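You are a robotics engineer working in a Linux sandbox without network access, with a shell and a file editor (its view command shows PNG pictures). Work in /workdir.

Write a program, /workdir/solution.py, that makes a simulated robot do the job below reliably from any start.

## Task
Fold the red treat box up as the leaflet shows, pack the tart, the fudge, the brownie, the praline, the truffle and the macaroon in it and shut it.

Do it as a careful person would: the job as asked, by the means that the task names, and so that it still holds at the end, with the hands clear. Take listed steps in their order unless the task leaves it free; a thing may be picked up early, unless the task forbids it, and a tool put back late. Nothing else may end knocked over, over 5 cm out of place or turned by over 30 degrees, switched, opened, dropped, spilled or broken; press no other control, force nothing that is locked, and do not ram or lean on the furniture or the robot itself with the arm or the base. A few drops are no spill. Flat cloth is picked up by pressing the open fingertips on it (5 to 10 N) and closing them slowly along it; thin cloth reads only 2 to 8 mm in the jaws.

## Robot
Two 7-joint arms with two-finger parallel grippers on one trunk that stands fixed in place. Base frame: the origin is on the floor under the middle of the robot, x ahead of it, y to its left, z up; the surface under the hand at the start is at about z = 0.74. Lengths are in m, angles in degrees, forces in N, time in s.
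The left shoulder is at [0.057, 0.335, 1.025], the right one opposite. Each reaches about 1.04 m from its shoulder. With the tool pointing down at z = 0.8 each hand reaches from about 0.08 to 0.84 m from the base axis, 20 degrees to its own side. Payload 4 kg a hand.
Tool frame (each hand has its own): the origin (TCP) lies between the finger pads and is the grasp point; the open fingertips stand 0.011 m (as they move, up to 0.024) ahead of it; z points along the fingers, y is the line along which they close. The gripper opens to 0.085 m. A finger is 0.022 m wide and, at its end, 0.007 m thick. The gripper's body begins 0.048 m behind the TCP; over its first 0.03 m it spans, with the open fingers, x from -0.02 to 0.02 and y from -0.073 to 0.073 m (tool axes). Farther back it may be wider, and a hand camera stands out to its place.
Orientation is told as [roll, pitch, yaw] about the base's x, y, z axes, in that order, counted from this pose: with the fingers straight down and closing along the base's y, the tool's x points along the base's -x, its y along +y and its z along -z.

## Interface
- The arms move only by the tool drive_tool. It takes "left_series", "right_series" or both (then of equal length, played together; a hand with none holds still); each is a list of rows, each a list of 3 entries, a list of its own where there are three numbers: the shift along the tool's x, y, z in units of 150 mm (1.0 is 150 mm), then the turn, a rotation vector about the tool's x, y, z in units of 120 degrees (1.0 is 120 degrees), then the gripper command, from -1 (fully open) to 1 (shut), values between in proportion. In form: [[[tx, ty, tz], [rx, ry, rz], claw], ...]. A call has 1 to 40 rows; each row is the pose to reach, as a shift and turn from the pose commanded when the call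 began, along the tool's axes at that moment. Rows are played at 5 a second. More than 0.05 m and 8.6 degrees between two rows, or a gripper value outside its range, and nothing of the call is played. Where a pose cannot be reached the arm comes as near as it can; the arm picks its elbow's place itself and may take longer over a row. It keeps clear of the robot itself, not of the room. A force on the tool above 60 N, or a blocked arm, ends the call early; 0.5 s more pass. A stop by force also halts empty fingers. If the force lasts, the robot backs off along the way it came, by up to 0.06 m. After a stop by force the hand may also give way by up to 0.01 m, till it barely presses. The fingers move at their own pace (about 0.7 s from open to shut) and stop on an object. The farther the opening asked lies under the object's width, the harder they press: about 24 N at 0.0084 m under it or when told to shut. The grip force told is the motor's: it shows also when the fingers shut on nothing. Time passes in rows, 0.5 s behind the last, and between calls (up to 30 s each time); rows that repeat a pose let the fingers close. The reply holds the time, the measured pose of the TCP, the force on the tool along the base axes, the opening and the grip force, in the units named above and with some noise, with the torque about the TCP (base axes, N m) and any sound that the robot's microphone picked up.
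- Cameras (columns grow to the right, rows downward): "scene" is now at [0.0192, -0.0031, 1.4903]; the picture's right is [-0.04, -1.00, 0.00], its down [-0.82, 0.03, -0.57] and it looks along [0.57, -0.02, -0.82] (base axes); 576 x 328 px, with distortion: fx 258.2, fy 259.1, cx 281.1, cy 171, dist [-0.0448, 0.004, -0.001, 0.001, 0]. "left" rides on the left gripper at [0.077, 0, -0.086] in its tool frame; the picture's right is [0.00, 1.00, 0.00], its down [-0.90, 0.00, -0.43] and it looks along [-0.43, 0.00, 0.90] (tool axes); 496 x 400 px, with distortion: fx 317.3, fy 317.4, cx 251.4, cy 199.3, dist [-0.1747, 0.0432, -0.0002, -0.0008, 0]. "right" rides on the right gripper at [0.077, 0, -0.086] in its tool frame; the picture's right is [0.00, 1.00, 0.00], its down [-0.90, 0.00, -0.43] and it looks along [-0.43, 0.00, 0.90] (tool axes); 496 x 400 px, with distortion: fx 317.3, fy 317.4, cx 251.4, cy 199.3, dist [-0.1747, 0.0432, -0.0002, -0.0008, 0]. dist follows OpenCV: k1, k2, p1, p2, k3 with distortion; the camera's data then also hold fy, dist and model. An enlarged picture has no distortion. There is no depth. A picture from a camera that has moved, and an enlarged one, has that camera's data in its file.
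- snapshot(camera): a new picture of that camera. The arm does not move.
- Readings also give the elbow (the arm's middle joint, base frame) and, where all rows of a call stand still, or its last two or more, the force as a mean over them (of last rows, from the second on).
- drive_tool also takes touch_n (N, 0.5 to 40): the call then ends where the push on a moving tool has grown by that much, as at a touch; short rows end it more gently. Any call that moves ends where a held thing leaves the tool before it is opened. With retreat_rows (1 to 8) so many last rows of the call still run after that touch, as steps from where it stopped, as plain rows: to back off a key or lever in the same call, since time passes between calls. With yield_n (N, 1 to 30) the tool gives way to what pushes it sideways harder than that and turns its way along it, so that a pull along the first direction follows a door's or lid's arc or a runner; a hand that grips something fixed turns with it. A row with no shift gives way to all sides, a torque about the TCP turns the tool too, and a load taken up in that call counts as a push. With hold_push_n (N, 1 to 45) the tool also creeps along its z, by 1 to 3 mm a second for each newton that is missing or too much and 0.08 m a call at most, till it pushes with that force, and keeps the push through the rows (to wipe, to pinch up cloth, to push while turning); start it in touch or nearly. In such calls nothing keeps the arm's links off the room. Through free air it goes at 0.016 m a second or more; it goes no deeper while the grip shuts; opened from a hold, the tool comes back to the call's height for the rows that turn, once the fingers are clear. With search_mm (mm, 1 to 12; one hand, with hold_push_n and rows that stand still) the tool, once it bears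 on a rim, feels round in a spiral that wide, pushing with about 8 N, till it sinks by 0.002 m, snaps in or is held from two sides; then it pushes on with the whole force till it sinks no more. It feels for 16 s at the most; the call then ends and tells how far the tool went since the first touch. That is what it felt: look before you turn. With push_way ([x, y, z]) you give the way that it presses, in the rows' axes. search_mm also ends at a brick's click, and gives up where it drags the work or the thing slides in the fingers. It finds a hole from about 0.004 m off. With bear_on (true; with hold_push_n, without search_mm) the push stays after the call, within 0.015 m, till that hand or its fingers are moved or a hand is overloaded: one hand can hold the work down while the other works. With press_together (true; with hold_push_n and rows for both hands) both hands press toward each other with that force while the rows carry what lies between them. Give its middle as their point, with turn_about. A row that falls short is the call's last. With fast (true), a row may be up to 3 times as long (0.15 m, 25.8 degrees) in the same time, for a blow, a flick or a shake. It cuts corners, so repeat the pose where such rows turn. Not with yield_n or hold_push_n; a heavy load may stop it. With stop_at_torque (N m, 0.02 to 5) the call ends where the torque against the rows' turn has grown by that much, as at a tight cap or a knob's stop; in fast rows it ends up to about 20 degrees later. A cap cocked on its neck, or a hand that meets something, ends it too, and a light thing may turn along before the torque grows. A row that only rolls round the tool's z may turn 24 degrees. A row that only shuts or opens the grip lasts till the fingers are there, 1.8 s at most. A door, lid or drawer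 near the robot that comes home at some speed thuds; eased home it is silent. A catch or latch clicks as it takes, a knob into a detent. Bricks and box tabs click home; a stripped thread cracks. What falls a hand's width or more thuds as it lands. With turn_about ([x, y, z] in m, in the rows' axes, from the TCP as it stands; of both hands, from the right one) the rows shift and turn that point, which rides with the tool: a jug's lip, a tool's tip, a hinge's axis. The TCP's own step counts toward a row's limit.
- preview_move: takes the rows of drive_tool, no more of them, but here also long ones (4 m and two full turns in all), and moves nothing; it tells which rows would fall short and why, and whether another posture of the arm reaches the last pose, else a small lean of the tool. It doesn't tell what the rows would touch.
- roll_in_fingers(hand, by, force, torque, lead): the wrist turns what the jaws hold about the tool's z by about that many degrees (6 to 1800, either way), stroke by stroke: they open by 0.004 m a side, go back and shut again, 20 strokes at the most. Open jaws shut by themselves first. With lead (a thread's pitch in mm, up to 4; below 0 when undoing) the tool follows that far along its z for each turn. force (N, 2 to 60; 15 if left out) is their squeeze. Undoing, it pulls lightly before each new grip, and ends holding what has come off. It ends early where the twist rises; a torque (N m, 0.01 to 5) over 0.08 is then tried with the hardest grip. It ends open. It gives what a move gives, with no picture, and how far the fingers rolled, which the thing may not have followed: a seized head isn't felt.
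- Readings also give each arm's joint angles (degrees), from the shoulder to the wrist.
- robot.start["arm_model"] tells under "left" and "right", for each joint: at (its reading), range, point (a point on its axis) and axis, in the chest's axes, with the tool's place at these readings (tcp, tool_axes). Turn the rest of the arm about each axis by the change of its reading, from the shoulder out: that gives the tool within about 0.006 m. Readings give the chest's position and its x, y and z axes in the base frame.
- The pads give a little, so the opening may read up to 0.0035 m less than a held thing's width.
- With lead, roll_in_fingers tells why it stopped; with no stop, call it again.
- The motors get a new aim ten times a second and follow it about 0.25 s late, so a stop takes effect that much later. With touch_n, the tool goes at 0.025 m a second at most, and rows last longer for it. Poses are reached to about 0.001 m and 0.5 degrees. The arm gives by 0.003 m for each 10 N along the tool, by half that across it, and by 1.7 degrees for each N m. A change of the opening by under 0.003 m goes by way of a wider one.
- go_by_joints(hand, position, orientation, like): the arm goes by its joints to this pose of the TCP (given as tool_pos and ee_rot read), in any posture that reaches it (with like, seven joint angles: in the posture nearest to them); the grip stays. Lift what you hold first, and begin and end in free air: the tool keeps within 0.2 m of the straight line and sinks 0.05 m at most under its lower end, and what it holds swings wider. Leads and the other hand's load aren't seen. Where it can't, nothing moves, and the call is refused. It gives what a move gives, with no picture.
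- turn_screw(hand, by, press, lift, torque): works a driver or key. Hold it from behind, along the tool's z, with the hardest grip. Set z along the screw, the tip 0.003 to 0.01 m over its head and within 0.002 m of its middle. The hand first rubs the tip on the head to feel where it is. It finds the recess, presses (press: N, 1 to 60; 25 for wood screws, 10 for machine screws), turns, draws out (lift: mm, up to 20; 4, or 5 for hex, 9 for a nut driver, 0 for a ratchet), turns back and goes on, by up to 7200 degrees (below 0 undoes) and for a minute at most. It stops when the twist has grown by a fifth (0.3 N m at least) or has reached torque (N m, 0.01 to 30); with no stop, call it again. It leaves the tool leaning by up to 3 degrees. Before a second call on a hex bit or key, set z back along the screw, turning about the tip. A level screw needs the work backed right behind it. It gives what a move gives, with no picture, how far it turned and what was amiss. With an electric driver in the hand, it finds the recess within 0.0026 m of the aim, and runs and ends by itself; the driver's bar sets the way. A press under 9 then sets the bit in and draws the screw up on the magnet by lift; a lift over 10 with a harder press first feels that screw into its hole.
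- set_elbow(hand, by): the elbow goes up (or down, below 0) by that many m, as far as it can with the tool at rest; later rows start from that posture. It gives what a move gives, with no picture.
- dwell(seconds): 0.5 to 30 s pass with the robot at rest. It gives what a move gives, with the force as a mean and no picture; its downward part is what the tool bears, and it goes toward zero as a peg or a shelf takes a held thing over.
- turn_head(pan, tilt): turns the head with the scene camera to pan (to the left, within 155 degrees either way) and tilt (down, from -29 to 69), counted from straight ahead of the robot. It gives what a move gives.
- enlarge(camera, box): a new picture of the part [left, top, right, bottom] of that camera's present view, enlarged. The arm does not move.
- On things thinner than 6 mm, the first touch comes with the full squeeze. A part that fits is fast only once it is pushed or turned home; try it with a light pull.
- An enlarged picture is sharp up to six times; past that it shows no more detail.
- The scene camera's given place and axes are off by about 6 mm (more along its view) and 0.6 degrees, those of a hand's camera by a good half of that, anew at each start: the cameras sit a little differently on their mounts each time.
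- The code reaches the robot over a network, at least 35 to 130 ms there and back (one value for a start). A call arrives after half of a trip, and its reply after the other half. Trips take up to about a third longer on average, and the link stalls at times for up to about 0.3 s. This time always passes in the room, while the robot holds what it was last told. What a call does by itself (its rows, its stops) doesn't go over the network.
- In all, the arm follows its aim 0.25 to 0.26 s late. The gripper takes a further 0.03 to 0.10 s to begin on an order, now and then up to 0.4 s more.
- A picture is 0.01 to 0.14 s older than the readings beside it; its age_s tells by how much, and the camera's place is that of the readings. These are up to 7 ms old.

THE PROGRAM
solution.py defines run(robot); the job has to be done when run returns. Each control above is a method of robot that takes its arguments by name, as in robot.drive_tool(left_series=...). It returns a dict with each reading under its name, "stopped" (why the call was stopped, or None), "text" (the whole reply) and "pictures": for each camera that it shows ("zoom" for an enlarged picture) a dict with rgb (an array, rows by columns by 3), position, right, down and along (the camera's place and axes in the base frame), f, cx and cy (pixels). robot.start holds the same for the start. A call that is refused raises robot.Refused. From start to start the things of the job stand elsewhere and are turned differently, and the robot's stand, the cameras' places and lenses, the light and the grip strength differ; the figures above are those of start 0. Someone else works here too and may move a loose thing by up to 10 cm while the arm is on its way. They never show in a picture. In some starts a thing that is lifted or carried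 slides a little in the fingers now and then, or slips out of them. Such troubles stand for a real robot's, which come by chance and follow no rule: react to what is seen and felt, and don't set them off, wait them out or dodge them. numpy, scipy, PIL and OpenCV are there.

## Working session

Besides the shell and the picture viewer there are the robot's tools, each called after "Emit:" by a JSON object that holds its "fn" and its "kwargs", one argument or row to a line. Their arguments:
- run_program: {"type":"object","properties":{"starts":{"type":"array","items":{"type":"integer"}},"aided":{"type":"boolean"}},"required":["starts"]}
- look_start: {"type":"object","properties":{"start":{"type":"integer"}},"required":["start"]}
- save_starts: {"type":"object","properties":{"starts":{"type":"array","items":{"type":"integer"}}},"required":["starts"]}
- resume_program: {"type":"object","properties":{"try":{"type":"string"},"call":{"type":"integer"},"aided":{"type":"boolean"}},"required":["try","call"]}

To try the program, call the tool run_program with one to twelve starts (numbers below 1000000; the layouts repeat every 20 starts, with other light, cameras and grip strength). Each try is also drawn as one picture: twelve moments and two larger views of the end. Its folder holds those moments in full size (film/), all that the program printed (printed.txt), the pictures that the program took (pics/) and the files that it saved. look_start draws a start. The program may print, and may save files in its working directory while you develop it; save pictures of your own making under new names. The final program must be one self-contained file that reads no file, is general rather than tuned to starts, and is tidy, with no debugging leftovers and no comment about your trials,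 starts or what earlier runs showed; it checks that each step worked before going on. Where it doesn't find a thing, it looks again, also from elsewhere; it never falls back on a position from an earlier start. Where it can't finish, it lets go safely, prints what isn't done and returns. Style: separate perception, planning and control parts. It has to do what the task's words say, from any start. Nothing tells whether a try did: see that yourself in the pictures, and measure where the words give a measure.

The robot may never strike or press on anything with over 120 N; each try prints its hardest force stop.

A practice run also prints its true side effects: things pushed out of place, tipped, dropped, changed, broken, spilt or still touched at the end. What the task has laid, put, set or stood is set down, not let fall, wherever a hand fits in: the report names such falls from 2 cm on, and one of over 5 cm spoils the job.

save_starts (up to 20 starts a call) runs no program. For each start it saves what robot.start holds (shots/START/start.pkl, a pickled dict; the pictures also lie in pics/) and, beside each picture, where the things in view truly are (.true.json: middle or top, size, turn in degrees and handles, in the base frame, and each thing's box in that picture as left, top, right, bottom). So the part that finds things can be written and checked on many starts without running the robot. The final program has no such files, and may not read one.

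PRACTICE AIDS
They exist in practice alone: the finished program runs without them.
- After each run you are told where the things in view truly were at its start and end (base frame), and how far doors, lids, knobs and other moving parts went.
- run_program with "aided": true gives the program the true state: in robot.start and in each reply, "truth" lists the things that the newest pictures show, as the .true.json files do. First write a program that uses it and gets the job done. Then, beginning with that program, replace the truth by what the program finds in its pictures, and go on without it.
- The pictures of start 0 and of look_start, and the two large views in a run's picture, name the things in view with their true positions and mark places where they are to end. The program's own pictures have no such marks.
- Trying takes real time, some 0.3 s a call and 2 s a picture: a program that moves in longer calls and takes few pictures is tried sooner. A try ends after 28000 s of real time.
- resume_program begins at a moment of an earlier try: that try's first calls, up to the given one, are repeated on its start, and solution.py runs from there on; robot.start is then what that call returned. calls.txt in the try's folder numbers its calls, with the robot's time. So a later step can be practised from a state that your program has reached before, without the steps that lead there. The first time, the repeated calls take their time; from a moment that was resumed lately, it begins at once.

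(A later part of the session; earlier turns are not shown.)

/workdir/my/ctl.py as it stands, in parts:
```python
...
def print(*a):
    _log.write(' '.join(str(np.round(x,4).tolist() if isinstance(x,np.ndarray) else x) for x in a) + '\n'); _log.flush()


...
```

```bash
cd /workdir && sed -n 150,332p src/d_planning.py
```

```text
    end = vec(0, -HALF_DEPTH, CARD / 2) + (WALL + LID) * vec(0, -cosd(rise), sind(rise))
    spot = end + 0.025 * vec(0, sind(LID_LEAN), -cosd(LID_LEAN)) - 0.0125 * vec(0, cosd(LID_LEAN), sind(LID_LEAN))
    return frame.pose(spot, 90, (0, -LID_LEAN))


def on_lid(frame, swing, radius, lean=LID_LEAN, bend=0):
    """The fingertip on the lid's outer face, so far from its fold, which is bent at least so far.

    swing is 90 upright and 180 shut.
    """
    rise = min(swing - bend, 90)
    fold = vec(0, -HALF_DEPTH - WALL * cosd(rise), CARD / 2 + WALL * sind(rise))
    gap = CARD / 2 + HALF_FINGER * abs(sind(swing + lean))
    spot = fold + radius * vec(0, -cosd(swing), sind(swing)) - gap * vec(0, sind(swing), cosd(swing))
    return frame.pose(spot, 90, (0, -lean))


def down_behind_lid(frame):
    """The finger's way up with the lid's end, and down behind the lid to the foot of the back wall."""
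    way = [under_lid_end(frame, rise) for rise in (22, 30, 38, 48, 58)]
    way += [on_lid(frame, *stage) for stage in ((65, 0.158), (72, 0.12, WALL_LEAN), (72, 0.05, WALL_LEAN))]
    return way + [frame.pose([0, -0.154, 0.045], 90, (0, -WALL_LEAN))]


def against_back_wall(frame):
    """The finger's way that turns the back wall upright."""
    return [frame.pose([0, y, z], 90, (0, -WALL_LEAN)) for y, z in ((-0.154, 0.02), (-0.135, 0.025), (-0.118, 0.033), (-0.104, 0.037))]


def over_with_straight_lid(frame):
    """The finger's ways that stand the lid up and that swing it till its wings are in; it only ever slides down the lid."""
    up = [under_lid_end(frame, rise) for rise in (22, 30, 38, 48, 58)]
    up += [on_lid(frame, *stage) for stage in ((65, 0.158), (75, 0.158), (85, 0.158), (95, 0.14), (105, 0.11), (115, 0.085))]
    return up, [on_lid(frame, *stage) for stage in ((124, 0.075), (133, 0.07), (142, 0.06), (150, 0.055), (158, 0.05), (158, 0.05))]


def over_with_bent_lid(frame, bend):
    """The same for a lid whose fold is bent: close to the fold, so that the back wall stands before the wings come down."""
    up = [on_lid(frame, rise + bend, 0.03, WALL_LEAN, bend) for rise in (40, 55)]
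    over = [on_lid(frame, rise + bend + more, 0.03, WALL_LEAN, bend + more) for rise, more in ((65, 3), (75, 6), (83, 9), (90, 12))]
    stages = ((124, 0.03), (133, 0.03), (142, 0.03), (150, 0.035), (158, 0.05), (158, 0.05))
    return up, over + [on_lid(frame, swing, radius) for swing, radius in stages if swing > min(105 + bend, 157)]


FINGER = [(0.0, 0.0075, 0.011), (0.007, 0.013, 0.0135), (0.022, 0.014, 0.0135), (0.036, 0.022, 0.0195),
          (0.044, 0.027, 0.0195), (0.051, 0.0315, 0.0195), (0.07, 0.0315, 0.0195)]  # up from its tip, thickness, half width
HAND_BODY = [(0.108, 0.097, -0.025), (0.108, 0.097, 0.025), (0.109, -0.055, -0.03), (0.109, -0.055, 0.03),
             (0.2, 0.05, 0), (0.2, -0.05, 0), (0.33, 0.06, 0), (0.33, -0.06, 0)]  # up from the fingertips, x, y
TAKING_PLAY, LEAVING_PLAY = 0.014, 0.006  # by which the jaws stand wider than a treat
WALL_IN_JAWS = -0.03  # counts as the clearance of a grasp that would take the box along
CARRY_LOW, CARRY_HIGH = 0.04, 0.076
OVER_WALLS, OVER_LID = 0.09, 0.22
BESIDE_LID = 0.17


def passing_height(frame, start, end):
    """How high the fingertips have to pass from one point to another while the lid stands open."""
    x, y, _ = frame.local(np.linspace(start, end, 20)).T
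    return OVER_LID if np.any((np.abs(x) < BESIDE_LID + 0.03) & (y < -0.1)) else OVER_WALLS


def clearance(points, frame, others):
    """How far points are from the walls of the open box, from its lid and from other pieces."""
    x, y, z = np.moveaxis(frame.local(points), -1, 0)
    walls = np.abs(np.maximum(np.abs(x) - HALF_WIDTH, np.abs(y + 0.002) - 0.092)) - CARD
    lid = np.max([np.abs(x) - HALF_WIDTH, y + 0.115, -0.33 - y, z + 0.75 * y + 0.012], axis=0)
    return np.min([np.maximum(walls, z - WALL - CARD), lid] + [piece.distance(points) for piece in others], axis=0)


def straddles_wall(frame, place, opening):
    """Whether jaws that stand so wide about a place would have a wall of the box between them."""
    ends = frame.local(place.point([[0, -opening / 2, 0], [0, opening / 2, 0]]))
    return np.prod(np.abs(ends[:, :2]).max(axis=1) - HALF_WIDTH) < 0


def gripping(place, pitch, opening):
    """The jaws round a treat, closing along y of its place, the wrist leaning back by the pitch."""
    return place.pose([0, 0, 0.003 + tip_droop((pitch, 0))], lean=(-pitch, 0), opening=opening)


def hand_fit(hand, origins, yaw, pitch, opening):
    """For a hand gripping at each of these places: points on its outside, and a cost for being out of reach."""
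    pose = gripping(Frame(np.zeros(3), yaw), pitch, opening)
    outside = [pose.behind(up, x * half, side * (opening / 2 + thick))
               for up, thick, half in FINGER for x in (-1, 0, 1) for side in (-1, 1)]
    outside += [pose.behind(*corner) for corner in HAND_BODY]
    spans = np.linalg.norm(origins[:, None] + pose.wrist + np.outer([0, CARRY_HIGH], UP) - SHOULDER[hand], axis=-1)
    misses = np.abs(spans - np.clip(spans, *WRIST_RANGE)).max(axis=1)
    return origins[:, None] + outside, (misses / 0.004) ** 2


class Transfer:
    """How a hand takes a piece and where it puts it. It keeps its pitch, so that the treat stays level."""

    PITCHES = [(pitch, pitch) for pitch in (0, 5, -5, 10, -10, 15, 20, 25, 30)]  # at taking and at putting

    def __init__(self, hand, pitches, name, piece, frame, table, others):
        self.hand, self.name, self.treat, self.table = hand, name, piece.treat, table
        self.pitch, self.last_pitch = pitches
        taking, self.grasp, self.span, self.gap = min(self._grasps(piece, frame, others), key=lambda grasp: grasp[0])
        putting, self.slot = self.find_slot(frame, others)
        self.cost = taking + putting + abs(self.pitch) / 8

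    def _grasps(self, piece, frame, others):
        """The ways to take the piece: cost, place, the piece's width between the jaws, and the hand's clearance."""
        treat, table = piece.treat, self.table
        yaws = np.arange(-120, 111, 10) if treat.is_round else wrap(piece.yaw + np.arange(0, 360, 90))
        for yaw in yaws[(yaws >= -120) & (yaws <= 110)]:
            span = treat.size[int(treat.is_round or abs(wrap(yaw - piece.yaw, 180)) < 45)]
            for aside in (0.0, -0.004, 0.004):
                grasp = Frame(Frame(piece.origin, yaw).point([aside, 0, 0]), yaw)
                outside, cost = hand_fit(self.hand, grasp.origin[None], yaw, self.pitch, span + TAKING_PLAY)
                gap = WALL_IN_JAWS if straddles_wall(frame, grasp, span + TAKING_PLAY) else clearance(outside, frame, others).min()
                crowding = max(0.0, 0.012 - gap, 0.015 - table.off_leaflet(outside).min())
                camera_out = max(0.0, -table.support(grasp.point([[0.1, 0, 0]]))[0])
                cost += (crowding / 0.003) ** 2 + (yaw / 70) ** 2 + min(camera_out / 0.02, 2) + abs(aside) / 0.0005
                yield cost[0] + 12 * (span > treat.width + 0.004), grasp, span, gap

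    def find_slot(self, frame, others):
        """The cost and the place of the best room in the box, as near to the treat's own slot as can be."""
        treat = TREATS[self.name]
        shifts = np.stack(np.meshgrid(*[np.arange(-0.12, 0.121, 0.004)] * 2, [0.0]), axis=-1).reshape(-1, 3)
        shifts = shifts[np.abs(treat.slot + shifts)[:, :2].max(axis=1) < 0.081 - treat.size[0] / 2]
        body = np.vstack([treat.outline, (treat.outline + np.roll(treat.outline, 1, axis=0)) / 2, np.zeros(3)])
        origins, options = frame.point(treat.slot + shifts), []
        for turned in (0, -90, 90):
            yaw = frame.yaw + turned
            outside, cost = hand_fit(self.hand, origins, yaw, self.pitch, self.span + LEAVING_PLAY)
            gap = clearance(np.hstack([outside, origins[:, None] + Frame(UP * 0.001, yaw).point(body)]), frame, others).min(axis=1)
            cost += (np.maximum(0.002 - gap, 0) / 0.001) ** 2 + np.linalg.norm(shifts, axis=1) / 0.004 + abs(turned) / 20
            options.append((cost.min(), Piece(self.treat, origins[cost.argmin()], yaw)))
        return min(options, key=lambda option: option[0])

    def carrying(self, frame, start, opening):
        """The way from a place to over the slot: round the lid, low over the table, higher over the walls."""
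        x, y, _ = frame.local(start.origin)
        round_lid = [frame.point([np.copysign(max(abs(x), BESIDE_LID), x), at, 0]) for at in (y, -0.03) if y < -0.1]
        corners = [start.origin, *round_lid, self.slot.origin]
        spots = np.vstack([np.linspace(a, b, max(4, 2 + int(norm(b - a) / 0.025))) for a, b in zip(corners, corners[1:])])
        heights = np.interp(np.abs(frame.local(spots)[:, :2]).max(axis=1) - HALF_DEPTH, [0.075, 0.11], [CARRY_HIGH, CARRY_LOW])
        spots[:, 2] = frame.origin[2] + heights - 0.003
        turns = np.linspace((start.yaw, self.pitch), (self.slot.yaw, self.last_pitch), len(spots))
        return [gripping(Frame(spot, yaw), pitch, opening) for spot, (yaw, pitch) in zip(spots, turns)]


class Righting(Transfer):
    """A transfer to bare table on which the hand changes its pitch, to turn a tumbled piece back."""

    PITCHES = [(first, last) for first in range(-30, 46, 15) for last in range(-30, 46, 15) if abs(last - first) >= 30]

    def _strain(self, origins, yaw, pitch):
        """A cost for leaning towards or away from the shoulder rather than across, and for leaning out to the side."""
        lean = Frame(np.zeros(3), yaw).way([-sind(pitch), 0, 0])
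        out = origins[:, :2] - SHOULDER[self.hand][:2]
        radial = out @ lean[:2] / np.linalg.norm(out, axis=1)
        return (radial / 0.25) ** 2 + (np.maximum(np.abs(origins[:, 1] + lean[1] * WRIST_TO_TCP) - 0.38, 0) / 0.008) ** 2

    def _grasps(self, piece, frame, others):
        for cost, grasp, span, gap in super()._grasps(piece, frame, others):
            top = turn(grasp.axes[:, 1], self.pitch - self.last_pitch) @ piece.top
            tilt = np.degrees(np.arctan2(norm(top[:2]), top[2]))
            yield cost + tilt / 4 + self._strain(grasp.origin[None], grasp.yaw, self.pitch)[0], grasp, span, gap

    def find_slot(self, frame, others):
        """The cost and the place of a spot near by where the piece may roll a little."""
        shifts = np.stack(np.meshgrid(*[np.arange(-0.15, 0.151, 0.03)] * 2, [0.0]), axis=-1).reshape(-1, 3)
        origins, options = vec(*self.grasp.origin[:2], frame.origin[2]) + shifts, []
        room = np.min([clearance(origins, frame, others), self.table.support(origins), self.table.off_leaflet(origins)], axis=0)
        for yaw in range(-90, 91, 30):
            outside, cost = hand_fit(self.hand, origins, yaw, self.last_pitch, self.span + LEAVING_PLAY)
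            gap = np.minimum(clearance(outside, frame, others), self.table.off_leaflet(outside)).min(axis=1)
            cost += (np.maximum(np.maximum(0.07 - room, 0.02 - gap), 0) / 0.005) ** 2 + self._strain(origins, yaw, self.last_pitch)
            cost += np.linalg.norm(shifts, axis=1) / 0.06 + abs(yaw - self.grasp.yaw) / 90
            options.append((cost.min(), Piece(self.treat, origins[cost.argmin()], yaw)))
        return min(options, key=lambda option: option[0])


def lies_clear(piece, frame):
    """Whether a piece lies in the box and out of the way of the lid's wings and flap."""
    x, y, _ = frame.local(piece.corners).T
    return np.abs(x).max() < 0.085 and y.min() > -0.095 and y.max() < 0.082
```

```bash
cd /workdir && ls runs | tail -40; sed -n 270,290p runs/064_start123/calls.txt | cut -c1-600; cat my/t33.py; cat my/mont.py
```

```text
062_start35
062_start54
062_start55
062_start59
062_start60
062_start61
062_start62
062_start63
062_start64
062_start65
062_start7
062_start8
063_start106
063_start107
063_start108
063_start109
063_start110
063_start111
063_start112
063_start113
063_start114
063_start116
063_start117
063_start118
064_start120
064_start121
064_start122
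064_start123
064_start124
064_start125
064_start135
064_start139
064_start31416
064_start5041
064_start7015
064_start9004
065_start123
066_start123
067_start123
068_start123
270 424.6 s drive_tool
271 428.1 s drive_tool
272 428.2 s enlarge
273 432.3 s drive_tool
274 433.6 s drive_tool
275 435.2 s drive_tool
276 435.3 s snapshot
277 439.2 s drive_tool
278 439.2 s enlarge
279 439.7 s snapshot
280 441.1 s drive_tool
281 444.5 s drive_tool
282 446.5 s drive_tool
283 447.9 s drive_tool
284 448.7 s drive_tool
285 449.8 s drive_tool
286 453.2 s drive_tool
287 453.3 s snapshot
288 456.3 s drive_tool
289 456.3 s snapshot
290 456.4 s snapshot
import glob, re, sys, collections
T = collections.defaultdict(list)
for r in sys.argv[1:]:
  for d in sorted(glob.glob(f'/workdir/runs/{r}_start*')):
    name = None; seq = []
    for l in open(d + '/log.txt'):
        m = re.match(r'NOTE pick (\w+)', l)
        if m: name = m[1]; seq = []; T[name].append(seq)
        m = re.match(r'  (pick|carry_in) #.*? L\(.*?\)F\(.*?\)w([\d.]+)g(-?\d+)', l)
        if m and name and float(m[2]) < 49.5 and (m[1] == 'carry_in' or int(m[3]) > 0 or float(m[2]) < 46): seq.append(f'{m[2]}/{m[3]}')
for n, ss in T.items(): print(n, ' | '.join(' '.join(s) for s in ss))
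import sys
from PIL import Image, ImageDraw
d = '/workdir/runs/' + sys.argv[1] + '/pics/'
import glob
W, H = 496, 400; ks = sys.argv[2:]; C = 3 if len(ks) != 4 else 2
m = Image.new('RGB', (W*C, H*((len(ks)+C-1)//C)))
for i, k in enumerate(ks):
    im = Image.open(glob.glob(d + k + '_*.png')[0]).convert('RGB'); im.thumbnail((W, H)); ImageDraw.Draw(im).text((4, 4), k, fill='yellow')
    m.paste(im, (i % C * W, i // C * H))
m.save('/workdir/my/m1.png')
```

```bash
cd /workdir && ls runs/064_start9004 runs/064_start5041 | head -40; grep -n -v "drive_tool$\|snapshot$\|enlarge$\|dwell$" runs/064_start9004/calls.txt | head -30; cat runs/064_start9004/printed.txt; ls runs/064_start9004/pics | grep png | tr '\n' ' '
```

```text
runs/064_start5041:
calls.txt
film
film.png
pics
printed.txt
solution.py

runs/064_start9004:
calls.txt
film
film.png
pics
printed.txt
solution.py
1:1 5.9 s go_by_joints
2:2 14.8 s go_by_joints
3:3 15.9 s turn_head
20:20 36.1 s set_elbow
163:163 252.6 s go_by_joints
The box is folded, packed and shut.
000_left.png 000_right.png 000_scene.png 006_scene.png 007_zoom.png 008_zoom.png 010_left.png 011_right.png 014_left.png 015_right.png 032_left.png 033_zoom.png 034_left.png 044_scene.png 045_zoom.png 055_scene.png 056_zoom.png 058_zoom.png 059_left.png 061_zoom.png 075_zoom.png 076_right.png 086_zoom.png 087_right.png 100_zoom.png 102_right.png 112_zoom.png 113_right.png 119_zoom.png 120_right.png 124_zoom.png 125_right.png 131_zoom.png 132_right.png 135_zoom.png 141_zoom.png 142_left.png 145_zoom.png 146_left.png 150_zoom.png 151_left.png 163_zoom.png 164_left.png 189_zoom.png 196_zoom.png 197_left.png 199_zoom.png 216_zoom.png 217_right.png 223_zoom.png 224_right.png 236_zoom.png 237_right.png 244_zoom.png 245_right.png 258_zoom.png 259_right.png 265_zoom.png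 266_right.png 271_zoom.png 272_left.png 274_zoom.png 286_zoom.png 287_right.png 296_zoom.png 297_right.png 301_left.png 302_scene.png 303_zoom.png 305_zoom.png 306_left.png 311_zoom.png 315_left.png 318_zoom.png 319_left.png 324_zoom.png 328_left.png 330_zoom.png 331_left.png 337_zoom.png 341_left.png 343_zoom.png 344_left.png 350_zoom.png 354_left.png 356_zoom.png 357_left.png 362_zoom.png 367_left.png 369_zoom.png 370_left.png 375_zoom.png 379_left.png 380_zoom.png 383_left.png 385_zoom.png 405_zoom.png 406_zoom.png 
```

```bash
cd /workdir && ls runs/064_start5041/pics | grep png | tr '\n' ' '; echo; ls runs/064_start122/pics | grep png | tr '\n' ' '; cat src/dev.py
```

```text
000_left.png 000_right.png 000_scene.png 006_scene.png 007_zoom.png 008_zoom.png 010_left.png 011_right.png 014_left.png 015_right.png 028_scene.png 029_zoom.png 039_scene.png 040_zoom.png 042_zoom.png 043_left.png 045_zoom.png 061_zoom.png 062_right.png 072_zoom.png 073_right.png 087_zoom.png 088_right.png 098_zoom.png 099_right.png 105_zoom.png 106_right.png 110_zoom.png 111_right.png 120_zoom.png 121_right.png 123_zoom.png 131_zoom.png 132_left.png 135_zoom.png 136_left.png 140_zoom.png 141_left.png 144_zoom.png 145_left.png 155_zoom.png 156_left.png 178_zoom.png 185_zoom.png 186_left.png 188_zoom.png 201_zoom.png 202_right.png 212_zoom.png 213_right.png 222_zoom.png 223_right.png 231_zoom.png 232_right.png 244_zoom.png 245_right.png 250_zoom.png 251_right.png 265_zoom.png 266_right.png 272_zoom.png 273_right.png 279_zoom.png 280_left.png 283_zoom.png 296_zoom.png 297_right.png 306_zoom.png 307_right.png 313_left.png 314_scene.png 315_zoom.png 317_zoom.png 318_left.png 325_left.png 327_left.png 328_scene.png 329_zoom.png 330_zoom.png 332_left.png 333_scene.png 334_zoom.png 335_zoom.png 337_left.png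 338_scene.png 339_zoom.png 340_zoom.png 342_left.png 343_scene.png 344_zoom.png 346_zoom.png 347_left.png 373_zoom.png 377_left.png 380_zoom.png 381_left.png 406_zoom.png 410_left.png 412_zoom.png 413_left.png 441_zoom.png 445_left.png 447_zoom.png 448_left.png 473_zoom.png 477_left.png 479_left.png 480_scene.png 481_zoom.png 483_zoom.png 484_left.png 486_zoom.png 487_left.png 492_zoom.png 497_left.png 499_zoom.png 500_left.png 505_zoom.png 509_left.png 511_zoom.png 512_left.png 518_zoom.png 522_left.png 524_zoom.png 525_left.png 532_left.png 534_left.png 535_scene.png 536_zoom.png 538_zoom.png 539_left.png 549_zoom.png 553_zoom.png 554_left.png 564_zoom.png 568_zoom.png 569_left.png 574_zoom.png 578_left.png 581_zoom.png 582_left.png 587_zoom.png 591_left.png 592_zoom.png 594_left.png 596_zoom.png 617_zoom.png 618_zoom.png 
000_left.png 000_right.png 000_scene.png 006_scene.png 007_zoom.png 008_zoom.png 010_left.png 011_right.png 014_left.png 015_right.png 025_scene.png 026_zoom.png 033_scene.png 034_zoom.png 036_zoom.png 037_left.png 039_zoom.png 053_zoom.png 054_right.png 064_zoom.png 065_right.png 079_zoom.png 080_right.png 090_zoom.png 091_right.png 097_zoom.png 098_right.png 102_zoom.png 103_right.png 110_zoom.png 111_right.png 113_zoom.png 120_zoom.png 122_left.png 126_zoom.png 127_left.png 130_zoom.png 131_left.png 141_zoom.png 142_left.png 161_zoom.png 168_zoom.png 169_left.png 172_zoom.png 185_zoom.png 186_right.png 193_zoom.png 194_right.png 206_zoom.png 207_right.png 213_zoom.png 214_right.png 227_zoom.png 228_right.png 234_zoom.png 235_right.png 242_zoom.png 243_left.png 245_zoom.png 258_zoom.png 259_right.png 269_zoom.png 270_right.png 275_left.png 276_scene.png 277_zoom.png 279_zoom.png 280_left.png 285_zoom.png 290_left.png 292_zoom.png 293_left.png 298_zoom.png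 303_left.png 305_zoom.png 306_left.png 311_zoom.png 316_left.png 318_zoom.png 319_left.png 324_zoom.png 329_left.png 331_zoom.png 332_left.png 337_zoom.png 341_left.png 344_zoom.png 345_left.png 354_zoom.png 355_left.png 357_zoom.png 358_left.png 364_zoom.png 365_left.png 370_zoom.png 371_left.png 376_zoom.png 377_left.png 382_zoom.png 383_left.png 389_zoom.png 390_left.png 395_zoom.png 396_left.png 401_zoom.png 402_left.png 407_zoom.png 408_left.png 414_zoom.png 415_left.png 420_zoom.png 421_left.png 426_zoom.png 427_left.png 431_zoom.png 433_left.png 436_zoom.png 437_left.png 442_zoom.png 443_left.png 448_zoom.png 449_left.png 454_zoom.png 455_left.png 460_zoom.png 461_left.png 467_zoom.png 468_left.png 473_zoom.png 474_left.png 479_zoom.png 480_left.png 485_zoom.png 486_left.png 492_zoom.png 493_left.png 498_zoom.png 499_left.png 504_zoom.png 505_left.png 510_zoom.png 511_left.png 516_zoom.png 517_left.png 528_left.png 529_zoom.png 530_left.png 532_zoom.png 533_left.png 538_zoom.png 539_left.png 545_zoom.png 546_left.png 551_zoom.png 552_left.png 557_zoom.png 558_left.png 563_zoom.png 564_left.png 569_zoom.png 570_left.png 576_zoom.png 580_left.png 581_zoom.png 583_left.png 585_zoom.png 609_zoom.png 610_zoom.png # ---------------- dev only
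import pickle, traceback, time as _time
_log = open('log.txt', 'w')
def log(*a):
    _log.write(' '.join(str(np.round(x,4).tolist() if isinstance(x,np.ndarray) else x) for x in a) + '\n'); _log.flush()
SH={'right side':'near side','left side':'far side','right front ear':'near front ear','left front ear':'far front ear','right back ear':'near back ear','left back ear':'far back ear','right lid wing':'near wing','left lid wing':'far wing','lid flap':'flap'}
def ab(n): return n if ' ' not in n else ''.join(w[0] for w in n.split()) + ('g' if 'wing' in n else '')
def T_of(r): return {SH.get(n,n):t for t in r.get('truth',[]) or [] for n in [t['name'].replace('red treat box ','').replace('red treat ','')]}
def fmt(v,k=1): return ','.join(f'{x*k:.0f}' for x in v)
class Proxy:
    def __init__(s, robot, n=0): s.r, s.n, s.start, s.Refused, s.truth = robot, n, robot.start, robot.Refused, T_of(robot.start); s.fresh = dict(s.truth)
    def __getattr__(s, name):
        def f(**k):
            r = getattr(s.r, name)(**k); s.n += 1
            if name in ('snapshot', 'enlarge'): s.fresh.update(T_of(r))
            else: s.fresh = T_of(r)
            s.truth.update(T_of(r))
            return r
        return f
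def install(J, P):
    H = J.hands; count = [0]
    def state(tag):
        f = J.frame; T = P.fresh
        hs = ' '.join(f"{h[0].upper()}({fmt(f.local(H.aim[h].tip),1000)})F({fmt(H.force(h)@f.axes)})" + (f"w{H.width(h)*1000:.1f}g{H.reply[h+'_grip_force']:.0f}" if H.width(h) > .002 else '') for h in SHOULDER)
        an = ' '.join(f"{ab(k)}={t['now']:.0f}" for k, t in sorted(T.items()) if 'now' in t and abs(t['now']) > 1)
        b = f"box({fmt(f.local(T['box']['centre'])[:2],1000)},{wrap(T['box']['yaw']-180-f.yaw):.0f})" if 'box' in T else ''
        extra = [l for l in H.reply['text'].split('\n') if l and not l.startswith(('time', 'left', 'right', 'chest', 'head'))]
        log(f"  {tag} #{P.n} t{H.reply['time']:.0f} {hs} | {an} {b}", *extra)
    def wrapm(name):
        old = getattr(H, name)
        def f(*a, **k):
            import inspect
            tag = next((x.function for x in inspect.stack(0)[1:] if x.function not in ('move', 'f', 'w', 'fork', 'ease_off', '<listcomp>', '<dictcomp>')), '?')
            try: return old(*a, **k)
            finally: state(tag)
        setattr(H, name, f)
    for n in ('move', 'call', 'swing'): wrapm(n)
    old = J.eyes.survey; snaps = []
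    for n in ('snap', 'zoom'):
        def mk(o):
            def w(*a, **k):
                v = o(*a, **k); snaps.append(v); return v
            return w
        setattr(J.eyes, n, mk(getattr(J.eyes, n)))
    def survey(box, search, hands=()):
        snaps.clear(); t = _time.process_time(); new = None
        try:
            new = old(box, search, hands); return new
        finally:
            count[0] += 1; T = P.fresh
            pk = lambda b: (b.frame.origin, b.frame.yaw, b.angles)
            pickle.dump(dict(views=[(v.camera, v.picture, v.arms, J.eyes.errors[v.camera]) for v in snaps], box=pk(box), new=new and pk(new), search=search, truth=T, wide=(J.eyes.wide.picture, J.eyes.errors['scene'])), open(f'sv{count[0]:02d}.pkl', 'wb'))
            if new:
                f = new.frame
                an = ' '.join(f"{ab(k)}={a:.0f}" + (f"/{T[k]['now']:.0f}" if k in T and abs(T[k]['now'] - a) > 2 else '' if k in T else '?') for k, a in sorted(new.angles.items()) if abs(a) > 1 or k in search or abs(T.get(k, {}).get('now', 0)) > 2)
                b = f"err({fmt(f.local(T['box']['centre'])[:2],1000)},{wrap(T['box']['yaw']-180-f.yaw):.1f})" if 'box' in T else ''
                m = agreement(snaps, new, list(PANELS))
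                log(f"SV{count[0]} #{P.n} moved({fmt(box.frame.local(f.origin)[:2],1000)},{f.yaw-box.frame.yaw:.1f}) {b} {an} ag {m.mean():.2f}/{len(m)} pics {len(snaps)} cpu {_time.process_time()-t:.1f}")
    J.eyes.survey = survey
    note = J.note_treats
    def note_treats(view, middle, reach, sought):
        before = dict(J.treats); t = _time.process_time(); ok = note(view, middle, reach, sought); T = P.fresh; count[0] += 1
        pk = lambda f: f and (f.origin, f.yaw)
        pickle.dump(dict(view=(view.camera, view.picture, view.arms, J.eyes.errors[view.camera]), box=(J.frame.origin, J.frame.yaw, J.box.angles), middle=middle, reach=reach, sought=sought, fallen=set(J.fallen), before={n: pk(p) for n, p in before.items()}, truth=dict(P.truth), top=J.table.top), open(f'tr{count[0]:02d}.pkl', 'wb'))
        def one(n, p):
            if n not in P.truth: return n[:4] + '?'
            e = J.frame.local(p.origin) - J.frame.local(P.truth[n]['centre'])
            return f"{n[:4]}{'' if p.treat.is_upright else '^' if p.treat.height == TREATS[n].height else '|'}({fmt(e[:2],1000)}" + ('' if TREATS[n].is_round else f",{wrap(p.yaw - P.truth[n]['yaw'], 90):.0f}") + ')'
        log(f"TR{count[0]} #{P.n} {view.camera} {sought}={ok} err", ' '.join(one(n, p) for n, p in J.treats.items() if p is not before[n]), f"true({fmt(J.frame.local(P.truth[sought]['centre']),1000) if sought in P.truth else ''}) tilt {P.truth.get(sought, {}).get('tilt', 0)} cpu {_time.process_time()-t:.1f}")
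        return ok
    J.note_treats = note_treats
    pick = J.pick
    def pick_(tr):
        log(f"NOTE pick {tr.name} {tr.hand} cost {tr.cost:.0f} span {tr.span*1000:.0f} pitch {tr.pitch}>{tr.last_pitch} top ({fmt(J.treats[tr.name].top,100)}) yaw {tr.grasp.yaw:.0f} gap {tr.gap*1000:.0f} at ({fmt(tr.grasp.origin[:2],1000)}) slot ({fmt(J.frame.local(tr.slot.origin)[:2],1000)},{tr.slot.yaw-J.frame.yaw:.0f})"); return pick(tr)
    J.pick = pick_
    J.state = state
def dev_run(robot, steps, resume=None):
    P = Proxy(robot, resume['n'] if resume else 0); J = Job(P); install(J, P); H = J.hands
    where = lambda e: ' '.join([repr(e)[:120], ' <- '.join(f'{f.name}:{f.lineno}' for f in traceback.extract_tb(e.__traceback__)[::-1] if f.name not in ('f', 'move', 'w', 'logged', 'dev_run')), 'J', fmt(H.reply['left_joint angles']), fmt(H.reply['right_joint angles'])])
    if resume:
        J.eyes.errors = {c: np.array(e) for c, e in resume['errors'].items()}
        J.box = Box(Frame(*resume['frame']), resume['angles']); J.eyes.snap('scene')
        H.clicks = 2 * (J.box.angles['inner wall'] > 80)
        for h, (ax, op) in resume.get('aim', {}).items(): H.aim[h] = Pose(H.measured(h, op).tip, np.array(ax), op)
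        for n, p in resume.get('treats', {}).items(): J.treats[n] = p and Piece(TREATS[n], *p)
        J.table = Table(J.eyes.wide, J.box)
        if 'table' in resume:
            import zlib, base64
            J.table.top, J.table.free = pickle.loads(zlib.decompress(base64.b64decode(resume['table'])))
    try:
        for s in steps + ['END']:
            r = H.reply
            log('STEP', s if isinstance(s, str) else s.__name__, '#%d' % P.n, 't%.0f' % r['time'], 'at', fmt(J.frame.origin, 1000), '%.1f' % J.frame.yaw, 'J', fmt(r['left_joint angles']), fmt(r['right_joint angles']))
            open('states.txt', 'a').write(repr(dict(step=s if isinstance(s, str) else s.__name__, n=P.n, errors={c: e.tolist() for c, e in J.eyes.errors.items()}, frame=(J.frame.origin.tolist(), J.frame.yaw), angles={k: float(a) for k, a in J.box.angles.items()}, aim={h: (H.aim[h].axes.tolist(), float(H.aim[h].opening)) for h in SHOULDER}, treats={n: p and (p.origin.tolist(), p.yaw) for n, p in J.treats.items()}, **(dict(table=__import__('base64').b64encode(__import__('zlib').compress(pickle.dumps((J.table.top, J.table.free))))) if J.table else {}))) + '\n')
            if s == 'END': continue
            if not isinstance(s, str): s(J); continue
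            def logged(job):
                try: getattr(Job, s)(job)
                except Failure as e:
                    log('FAIL try', where(e)); raise
            J.attempt(logged, next(f for _, m, f in STEPS if m.__name__ == s))
        log('DONE t%.0f' % H.reply['time'], 'at', fmt(J.frame.origin, 1000), '%.1f' % J.frame.yaw)
    except Exception as e:
        log('FAIL end', where(e))
```

```bash
cd /workdir && python3 my/mont.py 064_start122 332 341 344 345 355 358 365 377 579 580 583 570 2>&1 | tail -1; python3 my/mont.py 064_start122 332 341 344 345 355 358 365 570 580 && cp my/m1.png my/m2.png; sed -n 338,384p runs/064_start122/calls.txt | tr '\n' ';'
```

```text
IndexError: list index out of range
338 555.0 s drive_tool;339 557.5 s drive_tool;340 557.6 s enlarge;341 558.2 s snapshot;342 560.9 s drive_tool;343 562.2 s drive_tool;344 563.0 s drive_tool;345 565.5 s drive_tool;346 565.6 s enlarge;347 566.1 s snapshot;348 568.9 s drive_tool;349 570.2 s drive_tool;350 571.0 s drive_tool;351 573.5 s drive_tool;352 573.6 s enlarge;353 574.1 s snapshot;354 576.7 s drive_tool;355 578.2 s drive_tool;356 579.0 s drive_tool;357 581.6 s drive_tool;358 581.7 s enlarge;359 582.1 s snapshot;360 584.9 s drive_tool;361 586.1 s drive_tool;362 586.9 s drive_tool;363 589.4 s drive_tool;364 589.5 s enlarge;365 590.0 s snapshot;366 592.6 s drive_tool;367 594.0 s drive_tool;368 595.0 s drive_tool;369 597.4 s drive_tool;370 597.5 s enlarge;371 598.0 s snapshot;372 600.5 s drive_tool;373 601.9 s drive_tool;374 602.9 s drive_tool;375 605.3 s drive_tool;376 605.4 s enlarge;377 605.9 s snapshot;378 608.5 s drive_tool;379 610.0 s drive_tool;380 610.9 s drive_tool;381 613.3 s drive_tool;382 613.4 s enlarge;383 614.0 s snapshot;384 616.4 s drive_tool;
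```

View /workdir/my/m2.png

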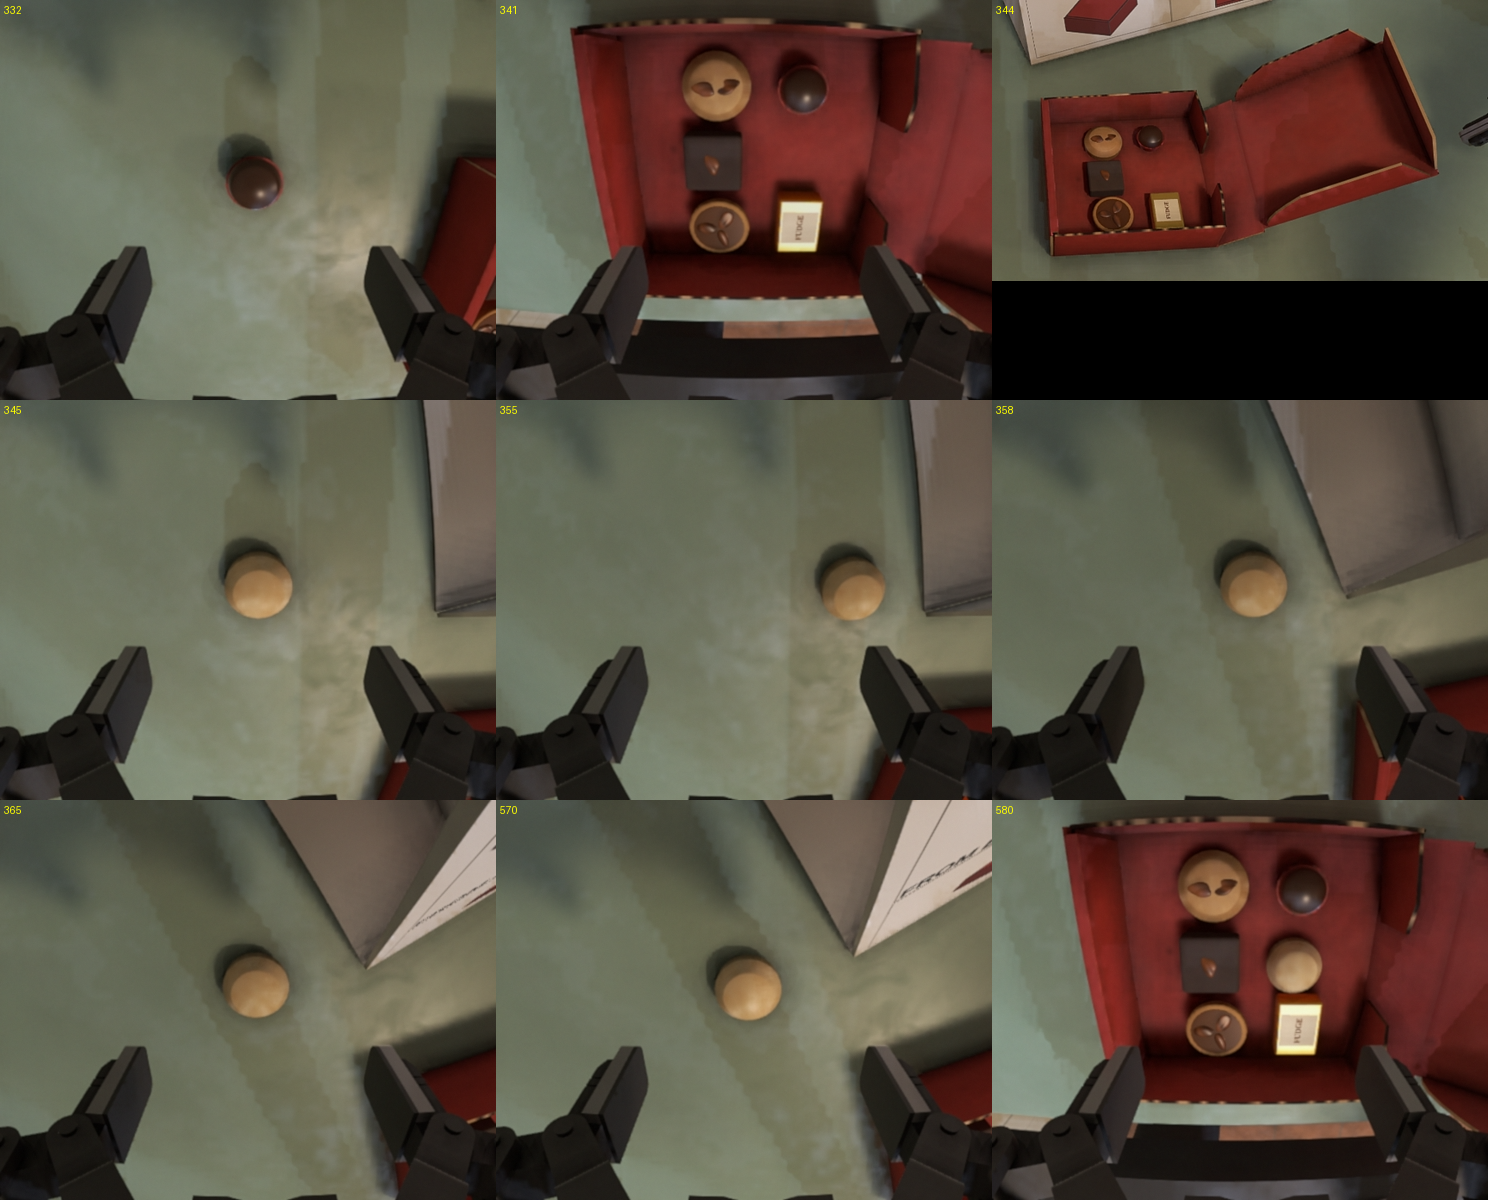

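```bash
cd /workdir && ls runs/064_start122/film; python3 - <<'E'
from PIL import Image
import glob
fs=sorted(glob.glob('/workdir/runs/064_start122/film/*'))
print([ (f.split('/')[-1], Image.open(f).size) for f in fs if f.endswith('png') or f.endswith('jpg')])
E
```

```text
00_0s.png
01_35s.png
02_65s.png
03_105s.png
04_157s.png
05_225s.png
06_285s.png
07_386s.png
08_533s.png
09_662s.png
10_775s.png
11_890s.png
[('00_0s.png', (640, 400)), ('01_35s.png', (640, 400)), ('02_65s.png', (640, 400)), ('03_105s.png', (640, 400)), ('04_157s.png', (640, 400)), ('05_225s.png', (640, 400)), ('06_285s.png', (640, 400)), ('07_386s.png', (640, 400)), ('08_533s.png', (640, 400)), ('09_662s.png', (640, 400)), ('10_775s.png', (640, 400)), ('11_890s.png', (640, 400))]
```

View /workdir/runs/064_start122/film.png

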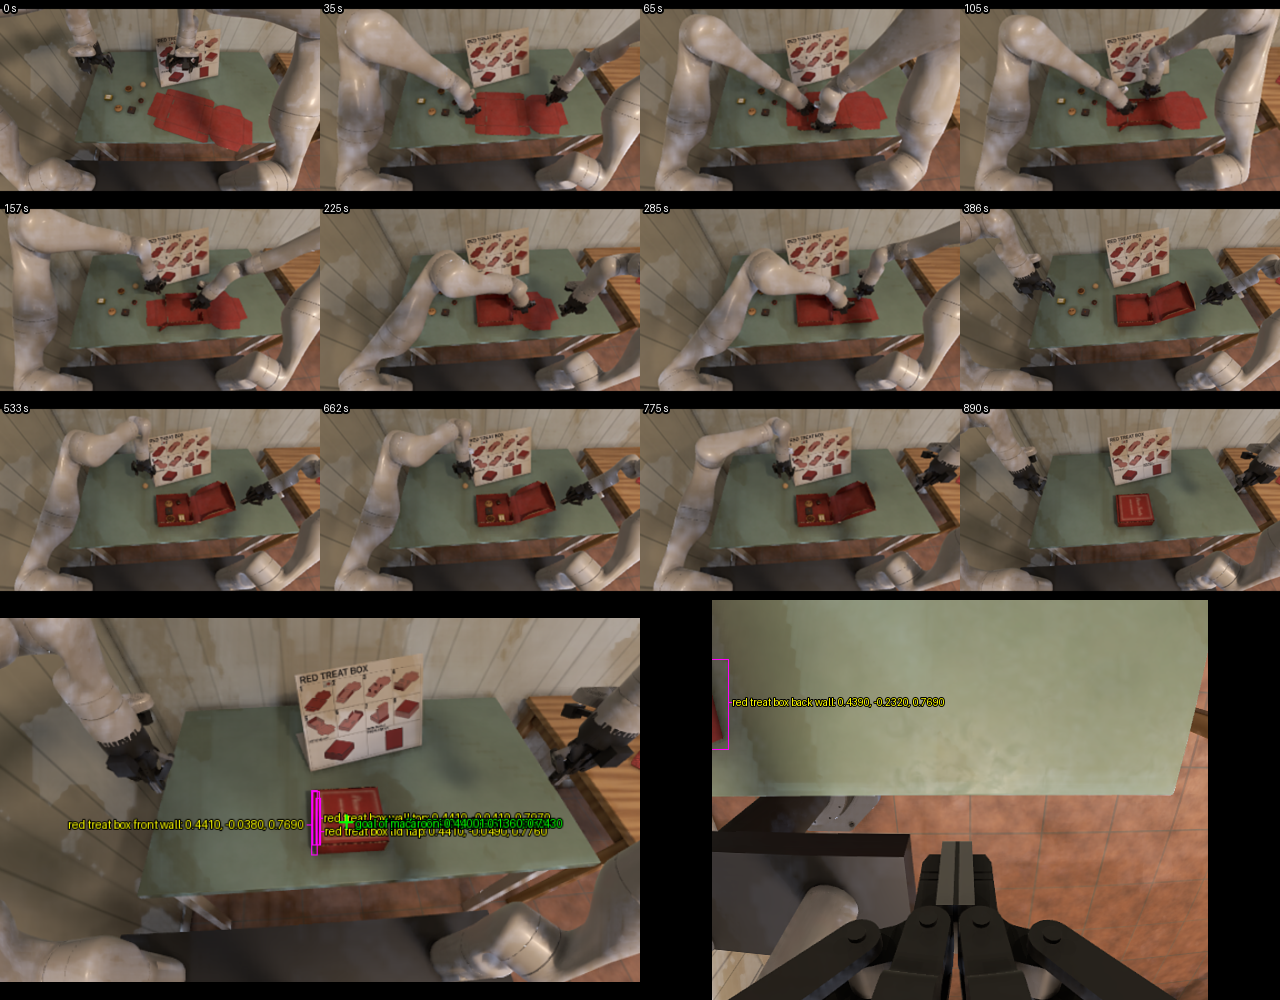

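```bash
cd /workdir && grep -n "class Table" -A75 src/c_perception.py; python3 - <<'E'
from PIL import Image
a=Image.open('/workdir/runs/064_start122/film/09_662s.png').crop((200,0,440,240)).resize((720,720),Image.LANCZOS)
b=Image.open('/workdir/runs/064_start122/pics/364_zoom.png'); print(b.size); b.thumbnail((720,720))
m=Image.new('RGB',(1440,720)); m.paste(a,(0,0)); m.paste(b,(720,0)); m.save('/workdir/my/m1.png')
E
cat runs/064_start122/pics/365_left.json; cat runs/064_start122/pics/570_left.json
```

```text
226:class Table:
227-    """The table top as the scene camera shows it: where it ends, and what stands on it."""
228-
229-    def __init__(self, view, box):
230-        self.plan = plan = Plan(view, (0.1, -0.95), (1.05, 0.65), box.frame.origin[2], 0.005)
231-        card = plan.silhouette(box)
232-        beside = -plan.redness[grown(card, 8) & ~grown(card, 2) & plan.shown]
233-        green = plan.shown & (-plan.redness > np.percentile(beside, 60) - 0.05)
234-        broad = cv2.morphologyEx((green | grown(card, 2)).astype(np.uint8), cv2.MORPH_OPEN, np.ones((9, 9)))
235-        labels = cv2.connectedComponents(broad)[1]
236-        whole = green & (labels == np.bincount(labels[card > 0]).argmax())
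237-        self.top = cv2.fillConvexPoly(np.zeros_like(card), cv2.convexHull(cv2.findNonZero(whole.astype(np.uint8))), 1) > 0
238-        self.free = self.top & (green | grown(card, 2))
239-        self.leaflet = grown(~grown(~(self.top & plan.shown & ~self.free), 7), 7)
240-
241-    def _depth(self, mask, points):
242-        inside, outside = (cv2.distanceTransform(m.astype(np.uint8), cv2.DIST_L2, 5) for m in (mask, ~mask))
243-        depth = (inside - outside - np.where(mask, 0.5, -0.5)).astype(np.float32) * self.plan.pixel
244-        return sample(depth, self.plan.cells(points), outside=-0.2)
245-
246-    def room(self, points):
247-        """How far points are from anything but the box, or from the table's edge; below 0 where they are not clear."""
248-        return self._depth(self.free, points)
249-
250-    def support(self, points):
251-        """How far points lie inside the table's edge."""
252-        return self._depth(self.top, points)
253-
254-    def off_leaflet(self, points):
255-        """How far points are in front of the leaflet, which leans back."""
256-        return np.minimum(self._depth(~self.leaflet, points), 0.2) + 0.45 * (points[..., 2] - self.plan.height)
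257-
258-
259-def tint(rgb):
260-    """Lightness, red over green and green over blue, all as logarithms."""
261-    red, green, blue = np.moveaxis(np.log(rgb + 6.0), -1, 0)
262-    return np.stack([(red + green + blue) / 3, red - green, green - blue], axis=-1)
263-
264-
265-def hull(points):
266-    """The outline round points of a plan in mm, its area and its middle."""
267-    outline = cv2.convexHull((points[:, :2] * 1000).astype(np.float32))
268-    moments = cv2.moments(outline)
269-    return outline, moments["m00"], vec(moments["m10"], moments["m01"], 0) / moments["m00"] / 1000
270-
271-
272-class Blob:
273-    """A patch in a plan that is neither table nor card, or one end of such a patch."""
274-
275-    def __init__(self, plan, mask, colour, is_whole):
276-        self.plan, self.tint, self.is_whole = plan, colour, is_whole
277-        self.outline, self.area, middle = hull(plan.points[mask])
278-        self.middle = middle + UP * plan.height
279-        self.fullness = min(1.0, mask.sum() * (plan.pixel * 1000) ** 2 / self.area / 1.03)
280-
281-    def as_treat(self, treat, box):
282-        """How badly the patch fits a treat, and the piece that it would be."""
283-        def seen_at(place):
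284-            return hull(self.plan.at_height(place.point(treat.shape), self.plan.height))
285-
286-        def overlap(place):
287-            outline, area, _ = seen_at(place)
288-            common = cv2.intersectConvexConvex(outline, self.outline)[0]
289-            return common / (area + self.area - common)
290-
291-        foot = vec(*self.middle[:2], box.frame.origin[2] + CARD * box.encloses(self.middle))
292-        foot += (self.middle - seen_at(Frame(foot, 0))[2]) * (1, 1, 0)
293-        place = max((Frame(foot, yaw) for yaw in ([0] if treat.is_round else range(0, 180, 3))), key=overlap)
294-        colour = norm((self.tint - treat.tint) / (0.3, 0.1, 0.15)) if treat.is_upright else 1.6 + max(0.15 - self.tint[1], 0) / 0.04
295-        return colour + 7 * (1 - overlap(place) * self.fullness) + 0.4 * (not self.is_whole), Piece(treat, place.origin, place.yaw)
296-
297-
298-def strangeness(plan, card, bare):
299-    """How far each cell's colour is from the table's and the card's, 1 being clearly apart; and the table's tint."""
300-    tints = tint(plan.rgb)
301-    ground = np.median(tints[bare], axis=0)
(576, 326)
{"position": [0.7262, 0.0016, 0.9266], "right": [-0.342, -0.9397, -0.0018], "down": [-0.8479, 0.3078, 0.4317], "along": [-0.4051, 0.1492, -0.902], "f": 317.3, "cx": 251.4, "cy": 199.3, "fy": 317.4, "dist": [-0.1747, 0.0432, -0.0002, -0.0008, 0], "model": "radial", "age_s": 0.089}{"position": [0.7256, 0.0001, 0.9251], "right": [-0.3429, -0.9393, 0.0031], "down": [-0.8489, 0.3114, 0.427], "along": [-0.4021, 0.1439, -0.9043], "f": 317.3, "cx": 251.4, "cy": 199.3, "fy": 317.4, "dist": [-0.1747, 0.0432, -0.0002, -0.0008, 0], "model": "radial", "age_s": 0.083}
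```

View /workdir/my/m1.png

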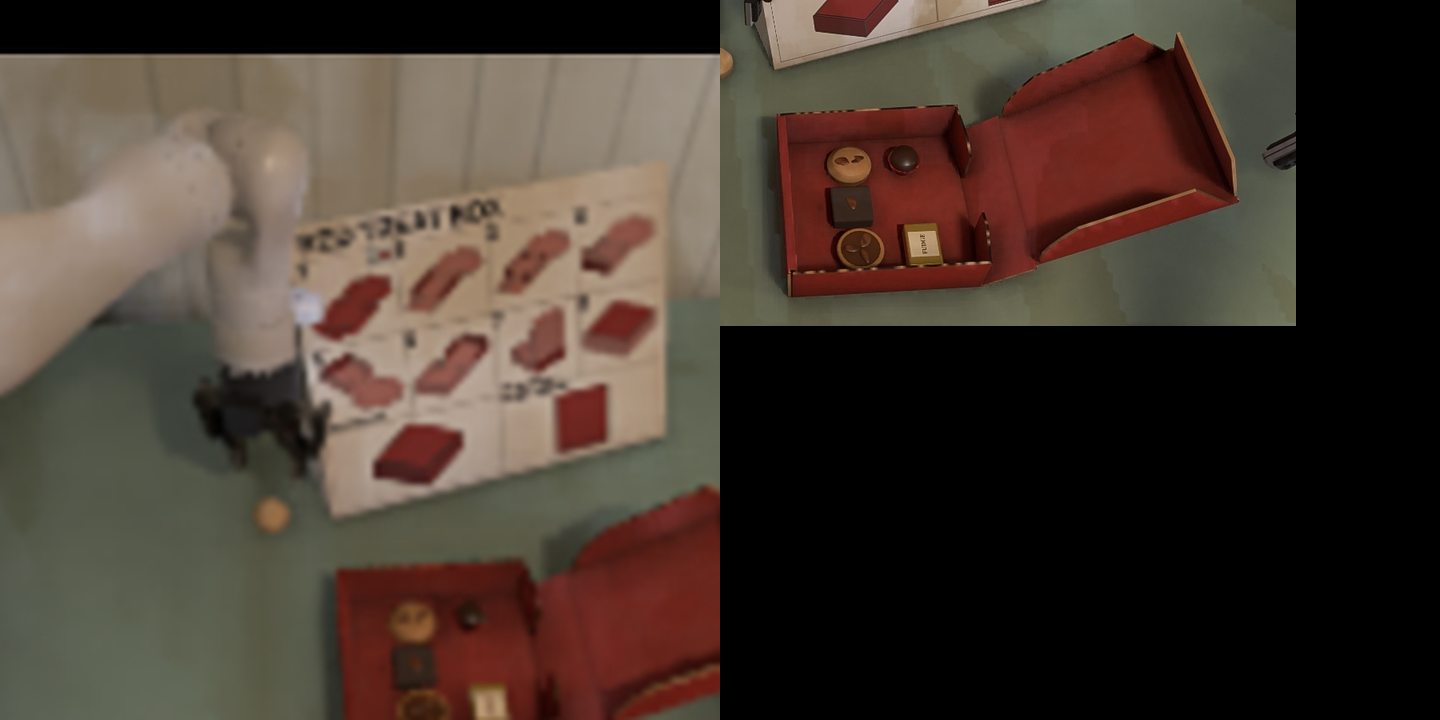

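```bash
cd /workdir && python3 my/mont.py 064_start5041 315 318 325 327 329 332 347 377 381 && cp my/m1.png my/m2.png; python3 my/mont.py 064_start5041 410 445 477 479 484 487 497 522 525 ; sed -n 305,375p runs/064_start5041/calls.txt | sed 's/drive_tool/d/; s/snapshot/S/; s/enlarge/E/; s/ s / /' | tr '\n' ';'
```

```text
305 463.0 E;306 466.9 d;307 467.0 E;308 467.5 S;309 470.0 d;310 473.4 d;311 474.8 d;312 476.2 d;313 477.6 d;314 479.0 d;315 480.4 d;316 481.8 d;317 483.2 d;318 484.6 d;319 486.1 d;320 487.4 d;321 488.9 d;322 490.3 d;323 491.6 d;324 493.0 d;325 494.4 d;326 496.3 d;327 497.7 d;328 499.1 d;329 500.5 d;330 501.9 d;331 503.5 d;332 505.7 d;333 505.8 E;334 509.9 d;335 511.1 d;336 512.7 d;337 512.8 S;338 515.4 d;339 515.5 E;340 515.9 S;341 518.4 d;342 521.9 d;343 523.3 d;344 524.7 d;345 526.1 d;346 527.5 d;347 528.9 d;348 530.3 d;349 531.7 d;350 533.1 d;351 534.5 d;352 535.9 d;353 537.3 d;354 539.1 d;355 540.5 d;356 542.4 d;357 544.0 d;358 546.1 d;359 547.5 d;360 548.9 d;361 550.2 d;362 551.8 d;363 553.6 d;364 553.7 E;365 558.0 d;366 559.2 d;367 560.9 d;368 561.0 S;369 563.8 d;370 563.9 E;371 564.4 S;372 566.9 d;373 570.3 d;374 571.3 d;375 572.7 d;
```

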